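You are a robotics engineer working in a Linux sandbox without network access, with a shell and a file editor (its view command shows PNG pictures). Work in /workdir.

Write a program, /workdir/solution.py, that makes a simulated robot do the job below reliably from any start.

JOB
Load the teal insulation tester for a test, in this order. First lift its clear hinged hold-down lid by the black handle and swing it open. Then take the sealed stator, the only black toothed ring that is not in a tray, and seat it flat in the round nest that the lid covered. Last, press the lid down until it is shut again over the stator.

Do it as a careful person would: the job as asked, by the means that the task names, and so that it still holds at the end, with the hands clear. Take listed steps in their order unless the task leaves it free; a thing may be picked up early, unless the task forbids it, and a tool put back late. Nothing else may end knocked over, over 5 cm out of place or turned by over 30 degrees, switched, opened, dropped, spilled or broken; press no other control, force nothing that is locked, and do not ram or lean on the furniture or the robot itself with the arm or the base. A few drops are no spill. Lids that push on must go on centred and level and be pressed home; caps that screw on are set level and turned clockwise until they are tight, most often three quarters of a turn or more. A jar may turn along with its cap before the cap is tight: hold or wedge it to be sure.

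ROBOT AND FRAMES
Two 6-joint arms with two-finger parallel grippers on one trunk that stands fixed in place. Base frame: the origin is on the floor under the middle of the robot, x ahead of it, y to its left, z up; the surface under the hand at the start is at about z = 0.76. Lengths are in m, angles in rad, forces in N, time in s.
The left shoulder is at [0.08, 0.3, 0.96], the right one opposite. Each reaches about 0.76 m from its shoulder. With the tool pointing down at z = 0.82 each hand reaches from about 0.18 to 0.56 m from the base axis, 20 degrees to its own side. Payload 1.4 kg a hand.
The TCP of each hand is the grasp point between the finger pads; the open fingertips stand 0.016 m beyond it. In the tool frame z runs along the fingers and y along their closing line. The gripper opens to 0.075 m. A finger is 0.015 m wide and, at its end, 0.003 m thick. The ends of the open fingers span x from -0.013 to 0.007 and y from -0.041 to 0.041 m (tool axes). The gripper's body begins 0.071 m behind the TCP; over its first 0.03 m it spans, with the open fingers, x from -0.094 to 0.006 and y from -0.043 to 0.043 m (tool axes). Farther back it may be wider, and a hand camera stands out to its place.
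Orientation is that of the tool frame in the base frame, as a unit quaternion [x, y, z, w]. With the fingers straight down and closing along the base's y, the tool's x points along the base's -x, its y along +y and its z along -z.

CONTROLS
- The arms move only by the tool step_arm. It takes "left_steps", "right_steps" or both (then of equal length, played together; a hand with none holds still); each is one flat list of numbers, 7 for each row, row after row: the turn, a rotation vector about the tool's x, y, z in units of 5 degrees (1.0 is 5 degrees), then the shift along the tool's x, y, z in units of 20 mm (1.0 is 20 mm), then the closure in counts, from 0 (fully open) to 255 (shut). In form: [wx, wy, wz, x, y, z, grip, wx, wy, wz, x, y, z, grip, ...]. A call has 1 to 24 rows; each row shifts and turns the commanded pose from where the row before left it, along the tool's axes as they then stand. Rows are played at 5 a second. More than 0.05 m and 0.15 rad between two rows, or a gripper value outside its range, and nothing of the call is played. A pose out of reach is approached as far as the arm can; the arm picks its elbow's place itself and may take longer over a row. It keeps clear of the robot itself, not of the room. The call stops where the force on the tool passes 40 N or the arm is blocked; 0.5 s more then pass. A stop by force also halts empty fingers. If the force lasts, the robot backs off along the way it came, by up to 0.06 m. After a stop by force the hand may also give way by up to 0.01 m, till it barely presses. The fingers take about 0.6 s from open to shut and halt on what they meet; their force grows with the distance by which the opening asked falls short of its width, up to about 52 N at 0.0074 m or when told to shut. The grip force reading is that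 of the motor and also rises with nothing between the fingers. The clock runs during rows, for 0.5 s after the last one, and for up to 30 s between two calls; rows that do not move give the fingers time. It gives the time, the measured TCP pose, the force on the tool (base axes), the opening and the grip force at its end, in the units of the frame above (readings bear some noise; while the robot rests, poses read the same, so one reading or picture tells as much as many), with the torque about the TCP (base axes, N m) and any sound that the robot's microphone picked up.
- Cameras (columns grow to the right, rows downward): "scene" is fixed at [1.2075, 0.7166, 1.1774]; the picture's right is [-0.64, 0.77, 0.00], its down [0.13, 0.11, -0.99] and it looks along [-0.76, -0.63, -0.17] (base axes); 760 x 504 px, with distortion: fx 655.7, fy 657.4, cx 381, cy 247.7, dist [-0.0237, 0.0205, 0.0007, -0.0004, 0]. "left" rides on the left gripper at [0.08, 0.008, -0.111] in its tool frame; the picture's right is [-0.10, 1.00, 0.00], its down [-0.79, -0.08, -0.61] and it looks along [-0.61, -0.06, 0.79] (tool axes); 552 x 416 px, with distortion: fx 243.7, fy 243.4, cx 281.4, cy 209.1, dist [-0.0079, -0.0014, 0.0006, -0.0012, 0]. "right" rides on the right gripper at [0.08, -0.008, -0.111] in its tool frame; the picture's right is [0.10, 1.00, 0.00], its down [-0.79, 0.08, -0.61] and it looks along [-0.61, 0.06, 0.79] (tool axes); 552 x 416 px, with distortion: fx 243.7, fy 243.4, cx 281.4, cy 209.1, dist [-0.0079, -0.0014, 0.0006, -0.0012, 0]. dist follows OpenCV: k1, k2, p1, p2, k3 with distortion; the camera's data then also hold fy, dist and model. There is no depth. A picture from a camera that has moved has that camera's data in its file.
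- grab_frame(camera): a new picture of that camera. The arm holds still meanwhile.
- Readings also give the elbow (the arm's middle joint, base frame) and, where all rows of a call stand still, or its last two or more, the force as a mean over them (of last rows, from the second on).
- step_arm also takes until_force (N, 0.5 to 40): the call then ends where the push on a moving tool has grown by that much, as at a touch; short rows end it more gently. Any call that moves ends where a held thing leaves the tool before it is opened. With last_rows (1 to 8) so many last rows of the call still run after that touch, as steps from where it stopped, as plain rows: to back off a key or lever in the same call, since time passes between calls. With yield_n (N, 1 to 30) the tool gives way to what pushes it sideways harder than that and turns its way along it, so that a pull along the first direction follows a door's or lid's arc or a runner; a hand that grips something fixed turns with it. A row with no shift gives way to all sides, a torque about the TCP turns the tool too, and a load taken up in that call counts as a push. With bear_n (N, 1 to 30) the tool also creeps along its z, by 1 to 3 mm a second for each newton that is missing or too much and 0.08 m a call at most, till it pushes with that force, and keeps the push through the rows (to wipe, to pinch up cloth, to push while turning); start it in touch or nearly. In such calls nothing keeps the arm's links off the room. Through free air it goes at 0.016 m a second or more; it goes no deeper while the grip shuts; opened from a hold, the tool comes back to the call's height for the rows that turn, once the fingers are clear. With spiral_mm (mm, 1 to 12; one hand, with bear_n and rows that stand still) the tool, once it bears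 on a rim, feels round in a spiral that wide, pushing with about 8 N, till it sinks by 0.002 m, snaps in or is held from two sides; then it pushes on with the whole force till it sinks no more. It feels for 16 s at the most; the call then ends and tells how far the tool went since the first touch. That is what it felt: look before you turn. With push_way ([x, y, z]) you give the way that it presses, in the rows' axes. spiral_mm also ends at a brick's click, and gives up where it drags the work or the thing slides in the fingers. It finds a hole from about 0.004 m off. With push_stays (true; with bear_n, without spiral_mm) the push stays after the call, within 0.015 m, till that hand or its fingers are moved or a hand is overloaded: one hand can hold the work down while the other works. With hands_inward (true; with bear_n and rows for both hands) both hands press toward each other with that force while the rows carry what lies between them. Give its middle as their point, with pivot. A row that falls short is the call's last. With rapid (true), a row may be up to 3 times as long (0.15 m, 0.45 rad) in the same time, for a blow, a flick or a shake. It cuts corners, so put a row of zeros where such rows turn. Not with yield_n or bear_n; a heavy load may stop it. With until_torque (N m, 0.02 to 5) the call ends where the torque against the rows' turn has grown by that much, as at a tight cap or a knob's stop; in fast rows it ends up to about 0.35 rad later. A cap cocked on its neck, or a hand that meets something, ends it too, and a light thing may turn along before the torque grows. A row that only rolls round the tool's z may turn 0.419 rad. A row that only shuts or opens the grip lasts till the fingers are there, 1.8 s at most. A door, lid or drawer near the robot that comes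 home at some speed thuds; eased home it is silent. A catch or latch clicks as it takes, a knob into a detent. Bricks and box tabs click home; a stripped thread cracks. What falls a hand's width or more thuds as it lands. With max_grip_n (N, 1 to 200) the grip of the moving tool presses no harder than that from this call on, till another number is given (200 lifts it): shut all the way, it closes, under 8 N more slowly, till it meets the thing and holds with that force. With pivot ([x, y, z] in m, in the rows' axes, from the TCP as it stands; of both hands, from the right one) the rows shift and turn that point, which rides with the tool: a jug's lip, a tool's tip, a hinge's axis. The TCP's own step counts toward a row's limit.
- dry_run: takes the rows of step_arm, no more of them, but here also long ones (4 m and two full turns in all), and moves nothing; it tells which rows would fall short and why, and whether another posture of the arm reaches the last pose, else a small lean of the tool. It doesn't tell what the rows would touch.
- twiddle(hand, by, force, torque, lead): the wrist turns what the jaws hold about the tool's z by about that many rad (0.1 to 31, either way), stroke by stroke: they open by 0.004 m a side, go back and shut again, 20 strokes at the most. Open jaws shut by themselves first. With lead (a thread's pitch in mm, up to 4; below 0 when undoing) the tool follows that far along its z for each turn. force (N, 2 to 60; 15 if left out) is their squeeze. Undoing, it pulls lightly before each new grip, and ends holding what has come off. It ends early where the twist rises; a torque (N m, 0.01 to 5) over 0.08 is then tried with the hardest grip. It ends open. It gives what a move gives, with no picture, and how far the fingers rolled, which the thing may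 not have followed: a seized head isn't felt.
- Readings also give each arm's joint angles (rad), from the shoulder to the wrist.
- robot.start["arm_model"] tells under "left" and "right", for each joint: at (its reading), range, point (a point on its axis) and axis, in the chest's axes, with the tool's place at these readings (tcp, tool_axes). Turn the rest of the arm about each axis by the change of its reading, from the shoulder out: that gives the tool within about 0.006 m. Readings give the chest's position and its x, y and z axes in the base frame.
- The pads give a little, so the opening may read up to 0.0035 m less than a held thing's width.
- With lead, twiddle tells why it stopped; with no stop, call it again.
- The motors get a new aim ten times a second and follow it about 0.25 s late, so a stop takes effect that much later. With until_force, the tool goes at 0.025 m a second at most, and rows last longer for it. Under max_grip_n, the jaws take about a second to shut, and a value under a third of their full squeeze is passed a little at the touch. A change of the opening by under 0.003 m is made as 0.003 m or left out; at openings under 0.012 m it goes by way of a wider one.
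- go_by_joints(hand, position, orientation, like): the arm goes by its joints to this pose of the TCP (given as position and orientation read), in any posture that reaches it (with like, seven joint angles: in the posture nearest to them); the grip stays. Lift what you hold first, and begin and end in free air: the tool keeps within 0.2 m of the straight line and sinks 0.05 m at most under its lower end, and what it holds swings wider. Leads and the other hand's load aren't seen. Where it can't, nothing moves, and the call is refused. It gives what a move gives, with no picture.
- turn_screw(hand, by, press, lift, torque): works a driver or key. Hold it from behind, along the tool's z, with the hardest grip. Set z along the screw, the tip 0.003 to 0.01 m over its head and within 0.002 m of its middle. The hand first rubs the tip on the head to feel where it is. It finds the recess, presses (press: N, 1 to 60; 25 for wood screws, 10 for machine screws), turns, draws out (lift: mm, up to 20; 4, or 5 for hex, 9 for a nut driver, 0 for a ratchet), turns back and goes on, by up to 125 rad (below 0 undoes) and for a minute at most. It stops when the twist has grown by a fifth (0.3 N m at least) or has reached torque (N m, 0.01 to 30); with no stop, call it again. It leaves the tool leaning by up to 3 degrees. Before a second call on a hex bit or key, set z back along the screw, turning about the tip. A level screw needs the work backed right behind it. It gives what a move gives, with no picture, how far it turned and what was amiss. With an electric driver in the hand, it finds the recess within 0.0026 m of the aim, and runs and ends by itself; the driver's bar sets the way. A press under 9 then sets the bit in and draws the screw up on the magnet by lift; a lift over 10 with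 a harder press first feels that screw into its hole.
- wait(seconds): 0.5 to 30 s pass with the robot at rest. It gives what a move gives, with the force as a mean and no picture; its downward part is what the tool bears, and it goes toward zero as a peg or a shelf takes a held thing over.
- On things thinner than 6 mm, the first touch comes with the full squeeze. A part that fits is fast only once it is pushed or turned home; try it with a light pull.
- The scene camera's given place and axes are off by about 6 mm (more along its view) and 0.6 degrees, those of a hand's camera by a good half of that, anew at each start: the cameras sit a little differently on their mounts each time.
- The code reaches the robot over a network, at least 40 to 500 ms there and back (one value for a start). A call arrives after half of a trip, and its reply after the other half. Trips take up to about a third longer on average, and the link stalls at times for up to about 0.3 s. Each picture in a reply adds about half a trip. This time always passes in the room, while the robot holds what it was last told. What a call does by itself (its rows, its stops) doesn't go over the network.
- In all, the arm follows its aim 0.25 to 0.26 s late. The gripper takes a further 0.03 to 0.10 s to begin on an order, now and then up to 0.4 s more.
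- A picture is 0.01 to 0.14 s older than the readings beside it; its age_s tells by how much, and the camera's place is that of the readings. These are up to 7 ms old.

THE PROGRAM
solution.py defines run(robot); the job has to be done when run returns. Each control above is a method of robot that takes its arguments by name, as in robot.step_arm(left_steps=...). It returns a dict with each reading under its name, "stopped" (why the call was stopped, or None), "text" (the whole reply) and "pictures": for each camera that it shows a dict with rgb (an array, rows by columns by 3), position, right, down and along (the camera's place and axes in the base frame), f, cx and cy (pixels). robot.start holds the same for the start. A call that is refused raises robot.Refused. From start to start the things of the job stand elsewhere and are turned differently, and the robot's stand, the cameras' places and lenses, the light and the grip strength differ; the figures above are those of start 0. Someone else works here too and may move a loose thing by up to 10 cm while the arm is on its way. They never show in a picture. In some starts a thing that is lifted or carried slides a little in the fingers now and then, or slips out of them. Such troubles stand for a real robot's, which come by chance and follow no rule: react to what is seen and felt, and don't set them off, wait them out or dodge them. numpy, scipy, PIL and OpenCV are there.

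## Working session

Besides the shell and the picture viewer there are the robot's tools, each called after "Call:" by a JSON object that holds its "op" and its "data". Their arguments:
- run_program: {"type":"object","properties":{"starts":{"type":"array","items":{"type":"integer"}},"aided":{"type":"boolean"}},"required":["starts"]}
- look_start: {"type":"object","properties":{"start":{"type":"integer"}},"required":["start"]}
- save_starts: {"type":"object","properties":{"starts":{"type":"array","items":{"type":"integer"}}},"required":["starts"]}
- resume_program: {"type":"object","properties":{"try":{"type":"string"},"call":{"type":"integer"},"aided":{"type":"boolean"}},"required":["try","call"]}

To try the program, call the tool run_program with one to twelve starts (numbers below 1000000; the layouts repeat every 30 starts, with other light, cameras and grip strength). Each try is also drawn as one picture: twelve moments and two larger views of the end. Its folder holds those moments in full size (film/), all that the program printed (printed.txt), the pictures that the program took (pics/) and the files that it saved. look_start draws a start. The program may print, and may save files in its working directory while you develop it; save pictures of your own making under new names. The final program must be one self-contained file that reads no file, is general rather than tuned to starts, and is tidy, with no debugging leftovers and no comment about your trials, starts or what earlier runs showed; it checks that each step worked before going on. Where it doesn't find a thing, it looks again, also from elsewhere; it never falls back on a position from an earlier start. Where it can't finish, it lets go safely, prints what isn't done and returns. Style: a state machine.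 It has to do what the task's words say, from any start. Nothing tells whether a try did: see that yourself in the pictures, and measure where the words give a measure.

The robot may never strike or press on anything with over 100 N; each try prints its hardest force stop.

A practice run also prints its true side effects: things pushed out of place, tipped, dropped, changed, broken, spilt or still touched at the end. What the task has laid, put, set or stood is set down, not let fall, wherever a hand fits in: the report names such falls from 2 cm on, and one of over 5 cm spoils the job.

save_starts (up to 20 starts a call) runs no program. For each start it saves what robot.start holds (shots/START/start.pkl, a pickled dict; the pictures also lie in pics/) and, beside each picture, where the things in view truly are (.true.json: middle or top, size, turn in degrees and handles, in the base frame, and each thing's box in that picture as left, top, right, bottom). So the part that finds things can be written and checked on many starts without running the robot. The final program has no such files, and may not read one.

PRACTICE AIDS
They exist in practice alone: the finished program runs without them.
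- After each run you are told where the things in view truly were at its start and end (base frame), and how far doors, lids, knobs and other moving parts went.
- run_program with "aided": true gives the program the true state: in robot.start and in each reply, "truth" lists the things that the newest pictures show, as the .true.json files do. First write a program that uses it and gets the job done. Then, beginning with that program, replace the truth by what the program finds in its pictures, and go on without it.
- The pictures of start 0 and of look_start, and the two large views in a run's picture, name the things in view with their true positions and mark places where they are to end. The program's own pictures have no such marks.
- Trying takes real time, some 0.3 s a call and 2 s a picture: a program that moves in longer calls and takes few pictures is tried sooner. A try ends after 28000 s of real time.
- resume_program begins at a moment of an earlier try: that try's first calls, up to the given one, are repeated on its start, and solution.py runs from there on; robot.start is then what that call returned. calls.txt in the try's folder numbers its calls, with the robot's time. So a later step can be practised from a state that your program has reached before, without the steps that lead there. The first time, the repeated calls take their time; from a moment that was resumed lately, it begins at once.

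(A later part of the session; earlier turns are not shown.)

Call:
{"op": "run_program", "data": {"starts": [200,201,202,203,204,205,206,207,208,209]}}

```text
start 200: the program ran to its end; ended at 243 s after 207 calls; force stops 0; side effects: none; picture: runs/024_start200/film.png
truly, at the start (base frame, m): tester lid middle [0.592, 0.065, 0.847], turned to -0.0 degrees (shut 0.0, open 95.0); sealed stator middle [0.427, -0.059, 0.773], turned -137.0 degrees; tester nest top [0.595, 0.065, 0.812], turned -90.0 degrees; rubber stamp middle [0.36, 0.39, 0.799], turned -86.0 degrees; pad of batch slips middle [0.375, 0.24, 0.764], turned -86.0 degrees; rag middle [0.38, -0.422, 0.769], its own corners [[0.3, -0.411, 0.761], [0.306, -0.497, 0.77], [0.468, -0.413, 0.766], [0.447, -0.359, 0.76]], 58% lying open; ink pad middle [0.535, 0.365, 0.768], turned -90.0 degrees; marker pen middle [0.52, 0.235, 0.769], turned -8.0 degrees; grooved block middle [0.36, -0.458, 0.765], turned -63.0 degrees; drip pan middle [0.577, -0.39, 0.768], turned -88.0 degrees; nozzle cap middle [0.57, -0.45, 0.784], turned -90.0 degrees; test button middle [0.56, -0.08, 0.814], slid to -0.0 (shut 0.0, open 0.004); sealant tube middle [0.428, -0.585, 0.77], turned 122.0 degrees; contact pad middle [0.595, 0.065, 0.837], slid to -0.0 (shut 0.0, open 0.003); tester power switch middle [0.608, -0.03, 0.822], turned to -0.0 degrees (shut 0.0, open 50.0); insulation tester cord middle [0.733, 0.27, 0.769]
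truly, at the end (base frame, m): tester lid middle [0.592, 0.065, 0.847], turned to -0.0 degrees (shut 0.0, open 95.0); sealed stator middle [0.596, 0.065, 0.825], turned -97.0 degrees; tester nest top [0.595, 0.065, 0.812], turned -90.0 degrees; rubber stamp middle [0.36, 0.39, 0.799], turned -86.0 degrees; grooved block middle [0.36, -0.458, 0.765], turned -63.0 degrees; rag middle [0.38, -0.422, 0.769], its own corners [[0.3, -0.411, 0.761], [0.306, -0.497, 0.77], [0.468, -0.413, 0.766], [0.447, -0.359, 0.76]], 58% lying open; pad of batch slips middle [0.375, 0.24, 0.764], turned -86.0 degrees; sealant tube middle [0.428, -0.585, 0.77], turned 122.0 degrees; ink pad middle [0.535, 0.365, 0.768], turned -90.0 degrees; marker pen middle [0.52, 0.235, 0.769], turned -8.0 degrees; nozzle cap middle [0.57, -0.45, 0.784], turned -90.0 degrees; drip pan middle [0.577, -0.39, 0.768], turned -88.0 degrees; bare stator middle [0.39, -0.754, 0.802], turned -90.0 degrees; bare stator middle [0.388, -0.756, 0.774], turned -109.0 degrees; contact pad middle [0.595, 0.065, 0.838], slid to 0.001 (shut 0.0, open 0.003); bare stator middle [0.498, -0.756, 0.774], turned -58.0 degrees
truly, parts that move: tester lid turns from 0 (shut) to 95 (open) degrees: -0 at the start, -0 to 95 on the way, -0 at the end; test button slides from 0 (shut) to 4 (open) mm: -0 at the start, -0 to -0 on the way, -0 at the end; contact pad slides from 0 (shut) to 3 (open) mm: -0 at the start, -0 to 1 on the way, 1 at the end; tester power switch turns from 0 (shut) to 50 (open) degrees: -0 at the start, -0 to -0 on the way, -0 at the end; solvent spray trigger turns from 0 (shut) to 20 (open) degrees: -0 at the start, -0 to -0 on the way, -0 at the end
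GRASP_STATOR: the stator isn't where it was seen
SEAT_STATOR: the left arm was stopped: stopped in row 5 (left hand): the held thing left the tool; the commanded pose is now the measured one
Done: the stator is seated and the lid is shut.

start 201: the program ran to its end; ended at 188 s after 151 calls; force stops 0; side effects: none; picture: runs/024_start201/film.png
truly, at the start (base frame, m): tester lid middle [0.542, 0.065, 0.847], turned to -0.0 degrees (shut 0.0, open 95.0); sealed stator middle [0.294, -0.195, 0.773], turned 180.0 degrees; tester nest top [0.545, 0.065, 0.812], turned -90.0 degrees; ink pad middle [0.485, 0.365, 0.768], turned -90.0 degrees; marker pen middle [0.47, 0.235, 0.769], turned -8.0 degrees; pad of batch slips middle [0.325, 0.24, 0.764], turned -86.0 degrees; rubber stamp middle [0.31, 0.39, 0.799], turned -86.0 degrees; rag middle [0.33, -0.422, 0.769], its own corners [[0.25, -0.411, 0.761], [0.256, -0.497, 0.77], [0.418, -0.413, 0.766], [0.397, -0.359, 0.76]], 58% lying open; drip pan middle [0.527, -0.39, 0.768], turned -88.0 degrees; grooved block middle [0.31, -0.458, 0.765], turned -63.0 degrees; nozzle cap middle [0.52, -0.45, 0.784], turned -90.0 degrees; test button middle [0.51, -0.08, 0.814], slid to -0.0 (shut 0.0, open 0.004); contact pad middle [0.545, 0.065, 0.837], slid to -0.0 (shut 0.0, open 0.003); insulation tester cord middle [0.683, 0.27, 0.769]; sealant tube middle [0.378, -0.585, 0.77], turned 122.0 degrees; tester power switch middle [0.558, -0.03, 0.822], turned to -0.0 degrees (shut 0.0, open 50.0)
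truly, at the end (base frame, m): tester lid middle [0.542, 0.065, 0.847], turned to -0.0 degrees (shut 0.0, open 95.0); sealed stator middle [0.546, 0.066, 0.825], turned -145.0 degrees; tester nest top [0.545, 0.065, 0.812], turned -90.0 degrees; rag middle [0.33, -0.422, 0.769], its own corners [[0.25, -0.411, 0.761], [0.256, -0.497, 0.77], [0.418, -0.413, 0.766], [0.397, -0.359, 0.76]], 58% lying open; rubber stamp middle [0.31, 0.39, 0.799], turned -86.0 degrees; grooved block middle [0.31, -0.458, 0.765], turned -63.0 degrees; pad of batch slips middle [0.325, 0.24, 0.764], turned -86.0 degrees; ink pad middle [0.485, 0.365, 0.768], turned -90.0 degrees; sealant tube middle [0.378, -0.585, 0.77], turned 122.0 degrees; marker pen middle [0.47, 0.235, 0.769], turned -8.0 degrees; nozzle cap middle [0.52, -0.45, 0.784], turned -90.0 degrees; drip pan middle [0.527, -0.39, 0.768], turned -88.0 degrees; bare stator middle [0.34, -0.754, 0.802], turned -90.0 degrees; contact pad middle [0.545, 0.065, 0.838], slid to 0.001 (shut 0.0, open 0.003); bare stator middle [0.338, -0.756, 0.774], turned -109.0 degrees; bare stator middle [0.448, -0.756, 0.774], turned -58.0 degrees
truly, parts that move: tester lid turns from 0 (shut) to 95 (open) degrees: -0 at the start, -0 to 95 on the way, -0 at the end; test button slides from 0 (shut) to 4 (open) mm: -0 at the start, -0 to -0 on the way, -0 at the end; contact pad slides from 0 (shut) to 3 (open) mm: -0 at the start, -0 to 1 on the way, 1 at the end; tester power switch turns from 0 (shut) to 50 (open) degrees: -0 at the start, -0 to -0 on the way, -0 at the end; solvent spray trigger turns from 0 (shut) to 20 (open) degrees: -0 at the start, -0 to -0 on the way, -0 at the end
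Done: the stator is seated and the lid is shut.

start 202: the program ran to its end; ended at 221 s after 190 calls; force stops 0; side effects: none; picture: runs/024_start202/film.png
truly, at the start (base frame, m): tester lid middle [0.592, 0.065, 0.847], turned to -0.0 degrees (shut 0.0, open 95.0); sealed stator middle [0.365, -0.075, 0.773], turned -166.0 degrees; tester nest top [0.595, 0.065, 0.812], turned -90.0 degrees; pad of batch slips middle [0.375, 0.24, 0.764], turned -86.0 degrees; rubber stamp middle [0.36, 0.39, 0.799], turned -86.0 degrees; rag middle [0.38, -0.422, 0.769], its own corners [[0.3, -0.411, 0.761], [0.306, -0.497, 0.77], [0.468, -0.413, 0.766], [0.447, -0.359, 0.76]], 58% lying open; ink pad middle [0.535, 0.365, 0.768], turned -90.0 degrees; marker pen middle [0.52, 0.235, 0.769], turned -8.0 degrees; grooved block middle [0.36, -0.458, 0.765], turned -63.0 degrees; drip pan middle [0.577, -0.39, 0.768], turned -88.0 degrees; nozzle cap middle [0.57, -0.45, 0.784], turned -90.0 degrees; test button middle [0.56, -0.08, 0.814], slid to -0.0 (shut 0.0, open 0.004); contact pad middle [0.595, 0.065, 0.837], slid to -0.0 (shut 0.0, open 0.003); sealant tube middle [0.428, -0.585, 0.77], turned 122.0 degrees; tester power switch middle [0.608, -0.03, 0.822], turned to -0.0 degrees (shut 0.0, open 50.0); insulation tester cord middle [0.733, 0.27, 0.769]
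truly, at the end (base frame, m): tester lid middle [0.592, 0.065, 0.847], turned to -0.0 degrees (shut 0.0, open 95.0); sealed stator middle [0.595, 0.065, 0.825], turned -142.0 degrees; tester nest top [0.595, 0.065, 0.812], turned -90.0 degrees; rubber stamp middle [0.36, 0.39, 0.799], turned -86.0 degrees; rag middle [0.38, -0.422, 0.769], its own corners [[0.3, -0.411, 0.761], [0.306, -0.497, 0.77], [0.468, -0.413, 0.766], [0.447, -0.359, 0.76]], 58% lying open; grooved block middle [0.36, -0.458, 0.765], turned -63.0 degrees; pad of batch slips middle [0.375, 0.24, 0.764], turned -86.0 degrees; sealant tube middle [0.428, -0.585, 0.77], turned 122.0 degrees; ink pad middle [0.535, 0.365, 0.768], turned -90.0 degrees; marker pen middle [0.52, 0.235, 0.769], turned -8.0 degrees; nozzle cap middle [0.57, -0.45, 0.784], turned -90.0 degrees; drip pan middle [0.577, -0.39, 0.768], turned -88.0 degrees; bare stator middle [0.39, -0.754, 0.802], turned -90.0 degrees; bare stator middle [0.388, -0.756, 0.774], turned -109.0 degrees; contact pad middle [0.595, 0.065, 0.838], slid to 0.001 (shut 0.0, open 0.003); bare stator middle [0.498, -0.756, 0.774], turned -58.0 degrees
truly, parts that move: tester lid turns from 0 (shut) to 95 (open) degrees: -0 at the start, -0 to 95 on the way, -0 at the end; test button slides from 0 (shut) to 4 (open) mm: -0 at the start, -0 to -0 on the way, -0 at the end; contact pad slides from 0 (shut) to 3 (open) mm: -0 at the start, -0 to 1 on the way, 1 at the end; tester power switch turns from 0 (shut) to 50 (open) degrees: -0 at the start, -0 to -0 on the way, -0 at the end; solvent spray trigger turns from 0 (shut) to 20 (open) degrees: -0 at the start, -0 to -0 on the way, -0 at the end
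SEAT_STATOR: the left arm was stopped: stopped in row 8 (left hand): the held thing left the tool; the commanded pose is now the measured one
Done: the stator is seated and the lid is shut.

start 203: the program ran to its end; ended at 169 s after 150 calls; force stops 0; side effects: none; picture: runs/024_start203/film.png
truly, at the start (base frame, m): tester lid middle [0.592, 0.065, 0.847], turned to -0.0 degrees (shut 0.0, open 95.0); sealed stator middle [0.337, -0.106, 0.773], turned 100.0 degrees; tester nest top [0.595, 0.065, 0.812], turned -90.0 degrees; rubber stamp middle [0.36, 0.39, 0.799], turned -86.0 degrees; pad of batch slips middle [0.375, 0.24, 0.764], turned -86.0 degrees; rag middle [0.38, -0.422, 0.769], its own corners [[0.3, -0.411, 0.761], [0.306, -0.497, 0.77], [0.468, -0.413, 0.766], [0.447, -0.359, 0.76]], 58% lying open; ink pad middle [0.535, 0.365, 0.768], turned -90.0 degrees; marker pen middle [0.52, 0.235, 0.769], turned -8.0 degrees; grooved block middle [0.36, -0.458, 0.765], turned -63.0 degrees; drip pan middle [0.577, -0.39, 0.768], turned -88.0 degrees; nozzle cap middle [0.57, -0.45, 0.784], turned -90.0 degrees; test button middle [0.56, -0.08, 0.814], slid to -0.0 (shut 0.0, open 0.004); sealant tube middle [0.428, -0.585, 0.77], turned 122.0 degrees; contact pad middle [0.595, 0.065, 0.837], slid to -0.0 (shut 0.0, open 0.003); tester power switch middle [0.608, -0.03, 0.822], turned to -0.0 degrees (shut 0.0, open 50.0); insulation tester cord middle [0.733, 0.27, 0.769]
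truly, at the end (base frame, m): tester lid middle [0.592, 0.065, 0.847], turned to -0.0 degrees (shut 0.0, open 95.0); sealed stator middle [0.595, 0.065, 0.825], turned 131.0 degrees; tester nest top [0.595, 0.065, 0.812], turned -90.0 degrees; rubber stamp middle [0.36, 0.39, 0.799], turned -86.0 degrees; grooved block middle [0.36, -0.458, 0.765], turned -63.0 degrees; rag middle [0.38, -0.422, 0.769], its own corners [[0.3, -0.411, 0.761], [0.306, -0.497, 0.77], [0.468, -0.413, 0.766], [0.447, -0.359, 0.76]], 58% lying open; pad of batch slips middle [0.375, 0.24, 0.764], turned -86.0 degrees; sealant tube middle [0.428, -0.585, 0.77], turned 122.0 degrees; ink pad middle [0.535, 0.365, 0.768], turned -90.0 degrees; marker pen middle [0.52, 0.235, 0.769], turned -8.0 degrees; nozzle cap middle [0.57, -0.45, 0.784], turned -90.0 degrees; drip pan middle [0.577, -0.39, 0.768], turned -88.0 degrees; bare stator middle [0.39, -0.754, 0.802], turned -90.0 degrees; bare stator middle [0.388, -0.756, 0.774], turned -109.0 degrees; contact pad middle [0.595, 0.065, 0.838], slid to 0.001 (shut 0.0, open 0.003); bare stator middle [0.498, -0.756, 0.774], turned -58.0 degrees
truly, parts that move: tester lid turns from 0 (shut) to 95 (open) degrees: -0 at the start, -0 to 95 on the way, -0 at the end; test button slides from 0 (shut) to 4 (open) mm: -0 at the start, -0 to -0 on the way, -0 at the end; contact pad slides from 0 (shut) to 3 (open) mm: -0 at the start, -0 to 1 on the way, 1 at the end; tester power switch turns from 0 (shut) to 50 (open) degrees: -0 at the start, -0 to -0 on the way, -0 at the end; solvent spray trigger turns from 0 (shut) to 20 (open) degrees: -0 at the start, -0 to -0 on the way, -0 at the end
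Done: the stator is seated and the lid is shut.

start 204: the program ran to its end; ended at 171 s after 153 calls; force stops 0; side effects: none; picture: runs/024_start204/film.png
truly, at the start (base frame, m): tester lid middle [0.542, 0.015, 0.847], turned to -0.0 degrees (shut 0.0, open 95.0); sealed stator middle [0.331, -0.174, 0.773], turned 83.0 degrees; tester nest top [0.545, 0.015, 0.812], turned -90.0 degrees; rubber stamp middle [0.31, 0.34, 0.799], turned -86.0 degrees; ink pad middle [0.485, 0.315, 0.768], turned -90.0 degrees; pad of batch slips middle [0.325, 0.19, 0.764], turned -86.0 degrees; marker pen middle [0.47, 0.185, 0.769], turned -8.0 degrees; test button middle [0.51, -0.13, 0.814], slid to -0.0 (shut 0.0, open 0.004); rag middle [0.33, -0.472, 0.769], its own corners [[0.25, -0.461, 0.761], [0.256, -0.547, 0.77], [0.418, -0.463, 0.766], [0.397, -0.409, 0.76]], 58% lying open; drip pan middle [0.527, -0.44, 0.768], turned -88.0 degrees; grooved block middle [0.31, -0.508, 0.765], turned -63.0 degrees; nozzle cap middle [0.52, -0.5, 0.784], turned -90.0 degrees; tester power switch middle [0.558, -0.08, 0.822], turned to -0.0 degrees (shut 0.0, open 50.0); insulation tester cord middle [0.683, 0.22, 0.769]; contact pad middle [0.545, 0.015, 0.837], slid to -0.0 (shut 0.0, open 0.003); insulation tester middle [0.58, -0.04, 0.827], turned -90.0 degrees
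truly, at the end (base frame, m): tester lid middle [0.542, 0.015, 0.847], turned to -0.0 degrees (shut 0.0, open 95.0); sealed stator middle [0.546, 0.015, 0.825], turned 131.0 degrees; tester nest top [0.545, 0.015, 0.812], turned -90.0 degrees; rubber stamp middle [0.31, 0.34, 0.799], turned -86.0 degrees; rag middle [0.33, -0.472, 0.769], its own corners [[0.25, -0.461, 0.761], [0.256, -0.547, 0.77], [0.418, -0.463, 0.766], [0.397, -0.409, 0.76]], 58% lying open; grooved block middle [0.31, -0.508, 0.765], turned -63.0 degrees; ink pad middle [0.485, 0.315, 0.768], turned -90.0 degrees; pad of batch slips middle [0.325, 0.19, 0.764], turned -86.0 degrees; nozzle cap middle [0.52, -0.5, 0.784], turned -90.0 degrees; marker pen middle [0.47, 0.185, 0.769], turned -8.0 degrees; drip pan middle [0.527, -0.44, 0.768], turned -88.0 degrees; sealant tube middle [0.378, -0.635, 0.77], turned 122.0 degrees; insulation tester plug middle [0.71, 0.333, 0.835], turned 0.0 degrees; contact pad middle [0.545, 0.015, 0.838], slid to 0.001 (shut 0.0, open 0.003); bare stator middle [0.34, -0.804, 0.802], turned -90.0 degrees; insulation tester cord middle [0.683, 0.22, 0.769]
truly, parts that move: tester lid turns from 0 (shut) to 95 (open) degrees: -0 at the start, -0 to 95 on the way, -0 at the end; test button slides from 0 (shut) to 4 (open) mm: -0 at the start, -0 to -0 on the way, -0 at the end; tester power switch turns from 0 (shut) to 50 (open) degrees: -0 at the start, -0 to -0 on the way, -0 at the end; contact pad slides from 0 (shut) to 3 (open) mm: -0 at the start, -0 to 1 on the way, 1 at the end; solvent spray trigger turns from 0 (shut) to 20 (open) degrees: -0 at the start, -0 to -0 on the way, -0 at the end
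Done: the stator is seated and the lid is shut.

start 205: the program ran to its end; ended at 181 s after 149 calls; force stops 0; side effects: none; picture: runs/024_start205/film.png
truly, at the start (base frame, m): tester lid middle [0.542, 0.065, 0.847], turned to -0.0 degrees (shut 0.0, open 95.0); sealed stator middle [0.29, -0.12, 0.773], turned -53.0 degrees; tester nest top [0.545, 0.065, 0.812], turned -90.0 degrees; ink pad middle [0.485, 0.365, 0.768], turned -90.0 degrees; marker pen middle [0.47, 0.235, 0.769], turned -8.0 degrees; pad of batch slips middle [0.325, 0.24, 0.764], turned -86.0 degrees; rubber stamp middle [0.31, 0.39, 0.799], turned -86.0 degrees; rag middle [0.33, -0.422, 0.769], its own corners [[0.25, -0.411, 0.761], [0.256, -0.497, 0.77], [0.418, -0.413, 0.766], [0.397, -0.359, 0.76]], 58% lying open; drip pan middle [0.527, -0.39, 0.768], turned -88.0 degrees; grooved block middle [0.31, -0.458, 0.765], turned -63.0 degrees; test button middle [0.51, -0.08, 0.814], slid to -0.0 (shut 0.0, open 0.004); contact pad middle [0.545, 0.065, 0.837], slid to -0.0 (shut 0.0, open 0.003); tool drawer middle [0.443, 0.13, 0.664], slid to 0.0 (shut 0.0, open 0.3); insulation tester cord middle [0.683, 0.27, 0.769]; tester power switch middle [0.558, -0.03, 0.822], turned to -0.0 degrees (shut 0.0, open 50.0); insulation tester plug middle [0.71, 0.383, 0.835], turned 0.0 degrees
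truly, at the end (base frame, m): tester lid middle [0.542, 0.065, 0.847], turned to -0.0 degrees (shut 0.0, open 95.0); sealed stator middle [0.545, 0.065, 0.825], turned -7.0 degrees; tester nest top [0.545, 0.065, 0.812], turned -90.0 degrees; rag middle [0.33, -0.422, 0.769], its own corners [[0.25, -0.411, 0.761], [0.256, -0.497, 0.77], [0.418, -0.413, 0.766], [0.397, -0.359, 0.76]], 58% lying open; rubber stamp middle [0.31, 0.39, 0.799], turned -86.0 degrees; grooved block middle [0.31, -0.458, 0.765], turned -63.0 degrees; ink pad middle [0.485, 0.365, 0.768], turned -90.0 degrees; pad of batch slips middle [0.325, 0.24, 0.764], turned -86.0 degrees; sealant tube middle [0.378, -0.585, 0.77], turned 122.0 degrees; marker pen middle [0.47, 0.235, 0.769], turned -8.0 degrees; nozzle cap middle [0.52, -0.45, 0.784], turned -90.0 degrees; drip pan middle [0.527, -0.39, 0.768], turned -88.0 degrees; bare stator middle [0.34, -0.754, 0.802], turned -90.0 degrees; contact pad middle [0.545, 0.065, 0.838], slid to 0.001 (shut 0.0, open 0.003); bare stator middle [0.338, -0.756, 0.774], turned -109.0 degrees; insulation tester plug middle [0.71, 0.383, 0.835], turned 0.0 degrees
truly, parts that move: tester lid turns from 0 (shut) to 95 (open) degrees: -0 at the start, -0 to 95 on the way, -0 at the end; test button slides from 0 (shut) to 4 (open) mm: -0 at the start, -0 to -0 on the way, -0 at the end; contact pad slides from 0 (shut) to 3 (open) mm: -0 at the start, -0 to 1 on the way, 1 at the end; tool drawer slides from 0 (shut) to 300 (open) mm: 0 at the start, 0 to 0 on the way, 0 at the end; tester power switch turns from 0 (shut) to 50 (open) degrees: -0 at the start, -0 to -0 on the way, -0 at the end; solvent spray trigger turns from 0 (shut) to 20 (open) degrees: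 -0 at the start, -0 to -0 on the way, -0 at the end
Done: the stator is seated and the lid is shut.

start 206: the program ran to its end; ended at 246 s after 202 calls; force stops 0; side effects: none; picture: runs/024_start206/film.png
truly, at the start (base frame, m): tester lid middle [0.592, 0.115, 0.847], turned to -0.0 degrees (shut 0.0, open 95.0); sealed stator middle [0.391, -0.153, 0.773], turned -127.0 degrees; tester nest top [0.595, 0.115, 0.812], turned -90.0 degrees; pad of batch slips middle [0.375, 0.29, 0.764], turned -86.0 degrees; rag middle [0.38, -0.372, 0.769], its own corners [[0.3, -0.361, 0.761], [0.306, -0.447, 0.77], [0.468, -0.363, 0.766], [0.447, -0.309, 0.76]], 58% lying open; grooved block middle [0.36, -0.408, 0.765], turned -63.0 degrees; marker pen middle [0.52, 0.285, 0.769], turned -8.0 degrees; rubber stamp middle [0.36, 0.44, 0.799], turned -86.0 degrees; ink pad middle [0.535, 0.415, 0.768], turned -90.0 degrees; drip pan middle [0.577, -0.34, 0.768], turned -88.0 degrees; nozzle cap middle [0.57, -0.4, 0.784], turned -90.0 degrees; sealant tube middle [0.428, -0.535, 0.77], turned 122.0 degrees; contact pad middle [0.595, 0.115, 0.837], slid to -0.0 (shut 0.0, open 0.003); test button middle [0.56, -0.03, 0.814], slid to -0.0 (shut 0.0, open 0.004); insulation tester cord middle [0.733, 0.32, 0.769]; tester power switch middle [0.608, 0.02, 0.822], turned to -0.0 degrees (shut 0.0, open 50.0)
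truly, at the end (base frame, m): tester lid middle [0.592, 0.115, 0.847], turned to -0.0 degrees (shut 0.0, open 95.0); sealed stator middle [0.596, 0.116, 0.825], turned -49.0 degrees; pad of batch slips middle [0.375, 0.29, 0.764], turned -86.0 degrees; grooved block middle [0.36, -0.408, 0.765], turned -63.0 degrees; rubber stamp middle [0.36, 0.44, 0.799], turned -86.0 degrees; rag middle [0.38, -0.372, 0.769], its own corners [[0.3, -0.361, 0.761], [0.306, -0.447, 0.77], [0.468, -0.363, 0.766], [0.447, -0.309, 0.76]], 58% lying open; sealant tube middle [0.428, -0.535, 0.77], turned 122.0 degrees; marker pen middle [0.52, 0.285, 0.769], turned -8.0 degrees; ink pad middle [0.535, 0.415, 0.768], turned -90.0 degrees; bare stator middle [0.39, -0.704, 0.802], turned -90.0 degrees; nozzle cap middle [0.57, -0.4, 0.784], turned -90.0 degrees; bare stator middle [0.388, -0.706, 0.774], turned -109.0 degrees; contact pad middle [0.595, 0.115, 0.838], slid to 0.001 (shut 0.0, open 0.003); drip pan middle [0.577, -0.34, 0.768], turned -88.0 degrees; bare stator middle [0.498, -0.706, 0.774], turned -58.0 degrees; bare stator middle [0.61, -0.705, 0.802], turned 160.0 degrees
truly, parts that move: tester lid turns from 0 (shut) to 95 (open) degrees: -0 at the start, -0 to 95 on the way, -0 at the end; contact pad slides from 0 (shut) to 3 (open) mm: -0 at the start, -0 to 1 on the way, 1 at the end; test button slides from 0 (shut) to 4 (open) mm: -0 at the start, -0 to -0 on the way, -0 at the end; tester power switch turns from 0 (shut) to 50 (open) degrees: -0 at the start, -0 to -0 on the way, -0 at the end; solvent spray trigger turns from 0 (shut) to 20 (open) degrees: -0 at the start, -0 to -0 on the way, -0 at the end
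SEAT_STATOR: the left arm was stopped: stopped in row 3 (left hand): the held thing left the tool; the commanded pose is now the measured one
Done: the stator is seated and the lid is shut.

start 207: the program ran to its end; ended at 224 s after 160 calls; force stops 0; side effects: none; picture: runs/024_start207/film.png
truly, at the start (base frame, m): tester lid middle [0.542, 0.115, 0.847], turned to -0.0 degrees (shut 0.0, open 95.0); sealed stator middle [0.298, 0.065, 0.773], turned 32.0 degrees; tester nest top [0.545, 0.115, 0.812], turned -90.0 degrees; marker pen middle [0.47, 0.285, 0.769], turned -8.0 degrees; pad of batch slips middle [0.325, 0.29, 0.764], turned -86.0 degrees; rag middle [0.33, -0.372, 0.769], its own corners [[0.25, -0.361, 0.761], [0.256, -0.447, 0.77], [0.418, -0.363, 0.766], [0.397, -0.309, 0.76]], 58% lying open; ink pad middle [0.485, 0.415, 0.768], turned -90.0 degrees; drip pan middle [0.527, -0.34, 0.768], turned -88.0 degrees; grooved block middle [0.31, -0.408, 0.765], turned -63.0 degrees; nozzle cap middle [0.52, -0.4, 0.784], turned -90.0 degrees; rubber stamp middle [0.31, 0.44, 0.799], turned -86.0 degrees; contact pad middle [0.545, 0.115, 0.837], slid to -0.0 (shut 0.0, open 0.003); sealant tube middle [0.378, -0.535, 0.77], turned 122.0 degrees; test button middle [0.51, -0.03, 0.814], slid to -0.0 (shut 0.0, open 0.004); insulation tester cord middle [0.683, 0.32, 0.769]; insulation tester middle [0.58, 0.06, 0.827], turned -90.0 degrees
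truly, at the end (base frame, m): tester lid middle [0.542, 0.115, 0.847], turned to -0.0 degrees (shut 0.0, open 95.0); sealed stator middle [0.546, 0.115, 0.825], turned 86.0 degrees; tester nest top [0.545, 0.115, 0.812], turned -90.0 degrees; grooved block middle [0.31, -0.408, 0.765], turned -63.0 degrees; sealant tube middle [0.378, -0.535, 0.77], turned 122.0 degrees; rag middle [0.33, -0.372, 0.769], its own corners [[0.25, -0.361, 0.761], [0.256, -0.447, 0.77], [0.418, -0.363, 0.766], [0.397, -0.309, 0.76]], 58% lying open; pad of batch slips middle [0.325, 0.29, 0.764], turned -86.0 degrees; rubber stamp middle [0.31, 0.44, 0.799], turned -86.0 degrees; marker pen middle [0.47, 0.285, 0.769], turned -8.0 degrees; ink pad middle [0.485, 0.415, 0.768], turned -90.0 degrees; nozzle cap middle [0.52, -0.4, 0.784], turned -90.0 degrees; bare stator middle [0.34, -0.704, 0.802], turned -90.0 degrees; drip pan middle [0.527, -0.34, 0.768], turned -88.0 degrees; bare stator middle [0.338, -0.706, 0.774], turned -109.0 degrees; contact pad middle [0.545, 0.115, 0.838], slid to 0.001 (shut 0.0, open 0.003); bare stator middle [0.448, -0.706, 0.774], turned -58.0 degrees
truly, parts that move: tester lid turns from 0 (shut) to 95 (open) degrees: -0 at the start, -0 to 95 on the way, -0 at the end; contact pad slides from 0 (shut) to 3 (open) mm: -0 at the start, -0 to 1 on the way, 1 at the end; test button slides from 0 (shut) to 4 (open) mm: -0 at the start, -0 to -0 on the way, -0 at the end; tester power switch turns from 0 (shut) to 50 (open) degrees: -0 at the start, -0 to -0 on the way, -0 at the end; solvent spray trigger turns from 0 (shut) to 20 (open) degrees: -0 at the start, -0 to -0 on the way, -0 at the end
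GRASP_STATOR: the stator isn't where it was seen
Done: the stator is seated and the lid is shut.

start 208: the program ran to its end; ended at 199 s after 166 calls; force stops 0; side effects: none; picture: runs/024_start208/film.png
truly, at the start (base frame, m): tester lid middle [0.492, 0.115, 0.847], turned to -0.0 degrees (shut 0.0, open 95.0); sealed stator middle [0.298, -0.097, 0.773], turned 28.0 degrees; marker pen middle [0.42, 0.285, 0.769], turned -8.0 degrees; drip pan middle [0.477, -0.34, 0.768], turned -88.0 degrees; nozzle cap middle [0.47, -0.4, 0.784], turned -90.0 degrees; ink pad middle [0.435, 0.415, 0.768], turned -90.0 degrees; pad of batch slips middle [0.275, 0.29, 0.764], turned -86.0 degrees; rag middle [0.28, -0.372, 0.769], its own corners [[0.2, -0.361, 0.761], [0.206, -0.447, 0.77], [0.368, -0.363, 0.766], [0.347, -0.309, 0.76]], 58% lying open; contact pad middle [0.495, 0.115, 0.837], slid to -0.0 (shut 0.0, open 0.003); rubber stamp middle [0.26, 0.44, 0.799], turned -86.0 degrees; insulation tester cord middle [0.633, 0.32, 0.769]; sealant tube middle [0.328, -0.535, 0.77], turned 122.0 degrees; test button middle [0.46, -0.03, 0.814], slid to -0.0 (shut 0.0, open 0.004); parts brush middle [0.67, -0.3, 0.777], turned -82.0 degrees; insulation tester middle [0.53, 0.06, 0.827], turned -90.0 degrees; tester power switch middle [0.508, 0.02, 0.822], turned to -0.0 degrees (shut 0.0, open 50.0)
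truly, at the end (base frame, m): tester lid middle [0.492, 0.115, 0.847], turned to -0.0 degrees (shut 0.0, open 95.0); sealed stator middle [0.495, 0.116, 0.825], turned 38.0 degrees; tester nest top [0.495, 0.115, 0.812], turned -90.0 degrees; sealant tube middle [0.328, -0.535, 0.77], turned 122.0 degrees; marker pen middle [0.42, 0.285, 0.769], turned -8.0 degrees; rag middle [0.28, -0.372, 0.769], its own corners [[0.2, -0.361, 0.761], [0.206, -0.447, 0.77], [0.368, -0.363, 0.766], [0.347, -0.309, 0.76]], 58% lying open; ink pad middle [0.435, 0.415, 0.768], turned -90.0 degrees; pad of batch slips middle [0.275, 0.29, 0.764], turned -86.0 degrees; nozzle cap middle [0.47, -0.4, 0.784], turned -90.0 degrees; rubber stamp middle [0.26, 0.44, 0.799], turned -86.0 degrees; drip pan middle [0.477, -0.34, 0.768], turned -88.0 degrees; contact pad middle [0.495, 0.115, 0.838], slid to 0.001 (shut 0.0, open 0.003); bare stator middle [0.29, -0.704, 0.802], turned -90.0 degrees; bare stator middle [0.398, -0.706, 0.774], turned -58.0 degrees; bare stator middle [0.288, -0.706, 0.774], turned -109.0 degrees; insulation tester cord middle [0.633, 0.32, 0.769]
truly, parts that move: tester lid turns from 0 (shut) to 95 (open) degrees: -0 at the start, -0 to 95 on the way, -0 at the end; contact pad slides from 0 (shut) to 3 (open) mm: -0 at the start, -0 to 1 on the way, 1 at the end; test button slides from 0 (shut) to 4 (open) mm: -0 at the start, -0 to -0 on the way, -0 at the end; tester power switch turns from 0 (shut) to 50 (open) degrees: -0 at the start, -0 to -0 on the way, -0 at the end; solvent spray trigger turns from 0 (shut) to 20 (open) degrees: -0 at the start, -0 to -0 on the way, -0 at the end
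GRASP_STATOR: the stator isn't where it was seen
Done: the stator is seated and the lid is shut.

start 209: the program ran to its end; ended at 179 s after 148 calls; force stops 0; side effects: none; picture: runs/024_start209/film.png
truly, at the start (base frame, m): tester lid middle [0.492, 0.015, 0.847], turned to -0.0 degrees (shut 0.0, open 95.0); sealed stator middle [0.336, -0.174, 0.773], turned 137.0 degrees; tester nest top [0.495, 0.015, 0.812], turned -90.0 degrees; ink pad middle [0.435, 0.315, 0.768], turned -90.0 degrees; marker pen middle [0.42, 0.185, 0.769], turned -8.0 degrees; rubber stamp middle [0.26, 0.34, 0.799], turned -86.0 degrees; test button middle [0.46, -0.13, 0.814], slid to -0.0 (shut 0.0, open 0.004); drip pan middle [0.477, -0.44, 0.768], turned -88.0 degrees; pad of batch slips middle [0.275, 0.19, 0.764], turned -86.0 degrees; nozzle cap middle [0.47, -0.5, 0.784], turned -90.0 degrees; rag middle [0.28, -0.472, 0.769], its own corners [[0.2, -0.461, 0.761], [0.206, -0.547, 0.77], [0.368, -0.463, 0.766], [0.347, -0.409, 0.76]], 58% lying open; tester power switch middle [0.508, -0.08, 0.822], turned to -0.0 degrees (shut 0.0, open 50.0); insulation tester cord middle [0.633, 0.22, 0.769]; grooved block middle [0.26, -0.508, 0.765], turned -63.0 degrees; contact pad middle [0.495, 0.015, 0.837], slid to -0.0 (shut 0.0, open 0.003); parts brush middle [0.67, -0.4, 0.777], turned -82.0 degrees
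truly, at the end (base frame, m): tester lid middle [0.492, 0.015, 0.847], turned to -0.0 degrees (shut 0.0, open 95.0); sealed stator middle [0.495, 0.015, 0.825], turned 175.0 degrees; tester nest top [0.495, 0.015, 0.812], turned -90.0 degrees; ink pad middle [0.435, 0.315, 0.768], turned -90.0 degrees; rag middle [0.28, -0.472, 0.769], its own corners [[0.2, -0.461, 0.761], [0.206, -0.547, 0.77], [0.368, -0.463, 0.766], [0.347, -0.409, 0.76]], 58% lying open; rubber stamp middle [0.26, 0.34, 0.799], turned -86.0 degrees; nozzle cap middle [0.47, -0.5, 0.784], turned -90.0 degrees; grooved block middle [0.26, -0.508, 0.765], turned -63.0 degrees; drip pan middle [0.477, -0.44, 0.768], turned -88.0 degrees; marker pen middle [0.42, 0.185, 0.769], turned -8.0 degrees; pad of batch slips middle [0.275, 0.19, 0.764], turned -86.0 degrees; sealant tube middle [0.328, -0.635, 0.77], turned 122.0 degrees; insulation tester plug middle [0.66, 0.333, 0.835], turned 0.0 degrees; insulation tester cord middle [0.633, 0.22, 0.769]; contact pad middle [0.495, 0.015, 0.838], slid to 0.001 (shut 0.0, open 0.003); parts brush middle [0.67, -0.4, 0.777], turned -82.0 degrees
truly, parts that move: tester lid turns from 0 (shut) to 95 (open) degrees: -0 at the start, -0 to 95 on the way, -0 at the end; test button slides from 0 (shut) to 4 (open) mm: -0 at the start, -0 to -0 on the way, -0 at the end; tester power switch turns from 0 (shut) to 50 (open) degrees: -0 at the start, -0 to -0 on the way, -0 at the end; contact pad slides from 0 (shut) to 3 (open) mm: -0 at the start, -0 to 1 on the way, 1 at the end; solvent spray trigger turns from 0 (shut) to 20 (open) degrees: -0 at the start, -0 to -0 on the way, -0 at the end
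Done: the stator is seated and the lid is shut.
```

View /workdir/runs/024_start200/film.png

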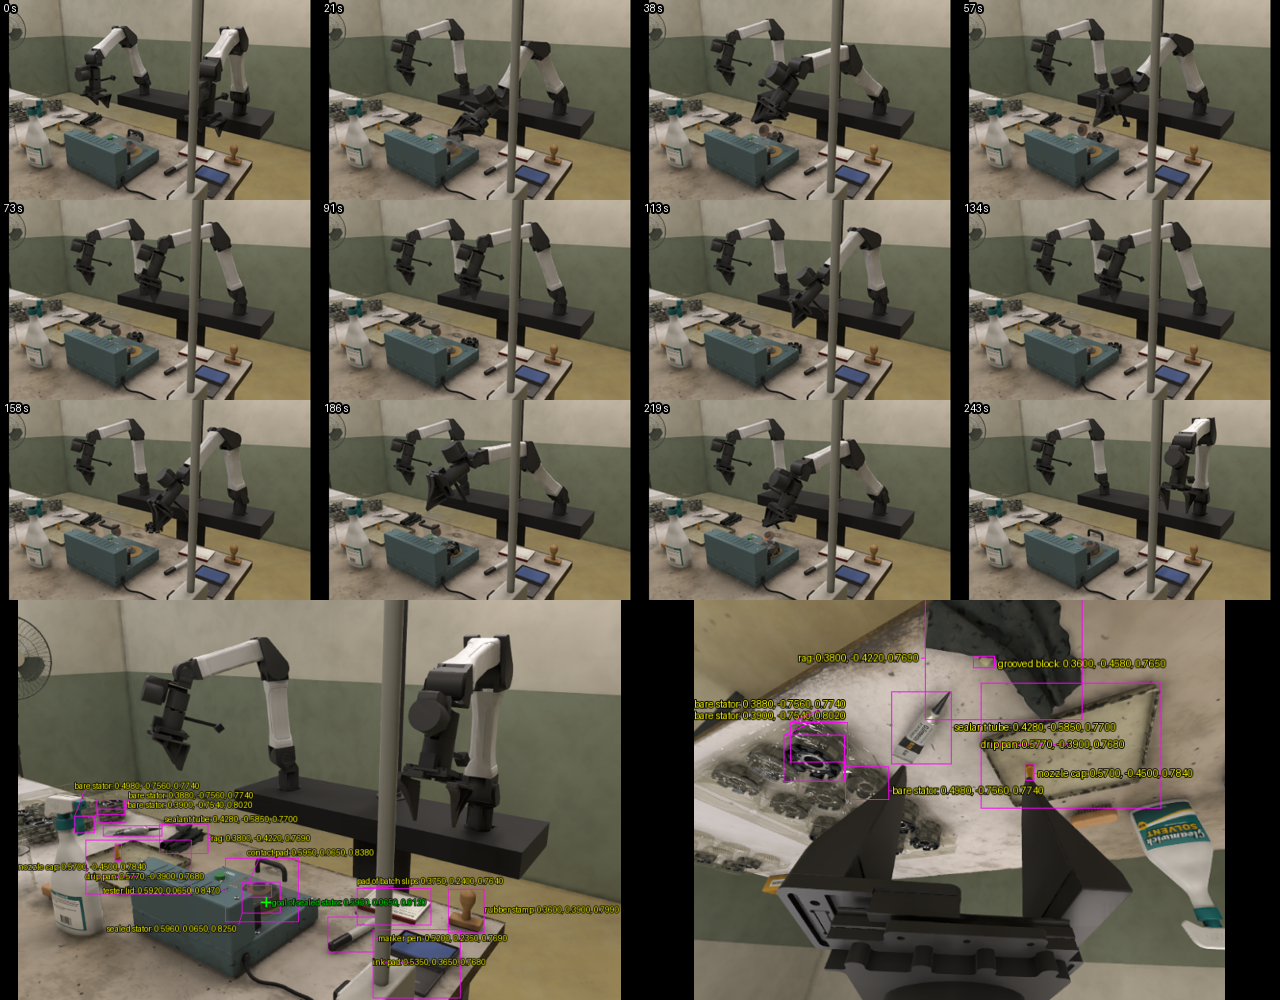

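```bash
cd /workdir/runs; ls 024_start200 024_start200/pics | head -60; for s in 200 202 206; do echo "## $s"; cat 024_start$s/printed.txt | cut -c1-150; grep -n -i -E "stopp|left the|thud" 024_start$s/calls.txt | head -5; done
```

```text
024_start200:
calls.txt
film
film.png
pics
printed.txt
solution.py

024_start200/pics:
000_left.json
000_left.png
000_right.json
000_right.png
000_scene.json
000_scene.png
006_left.json
006_left.png
010_left.json
010_left.png
015_left.json
015_left.png
044_left.json
044_left.png
063_left.json
063_left.png
068_left.json
068_left.png
075_left.json
075_left.png
083_left.json
083_left.png
089_left.json
089_left.png
093_left.json
093_left.png
101_left.json
101_left.png
107_left.json
107_left.png
109_left.json
109_left.png
120_left.json
120_left.png
124_left.json
124_left.png
129_left.json
129_left.png
133_left.json
133_left.png
139_left.json
139_left.png
143_left.json
143_left.png
150_left.json
150_left.png
156_left.json
156_left.png
159_left.json
159_left.png
163_left.json
## 200
GRASP_STATOR: the stator isn't where it was seen
SEAT_STATOR: the left arm was stopped: stopped in row 5 (left hand): the held thing left the tool; the commanded pose is now the measured one
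Done: the stator is seated and the lid is shut.
## 202
SEAT_STATOR: the left arm was stopped: stopped in row 8 (left hand): the held thing left the tool; the commanded pose is now the measured one
Done: the stator is seated and the lid is shut.
## 206
SEAT_STATOR: the left arm was stopped: stopped in row 3 (left hand): the held thing left the tool; the commanded pose is now the measured one
Done: the stator is seated and the lid is shut.
```

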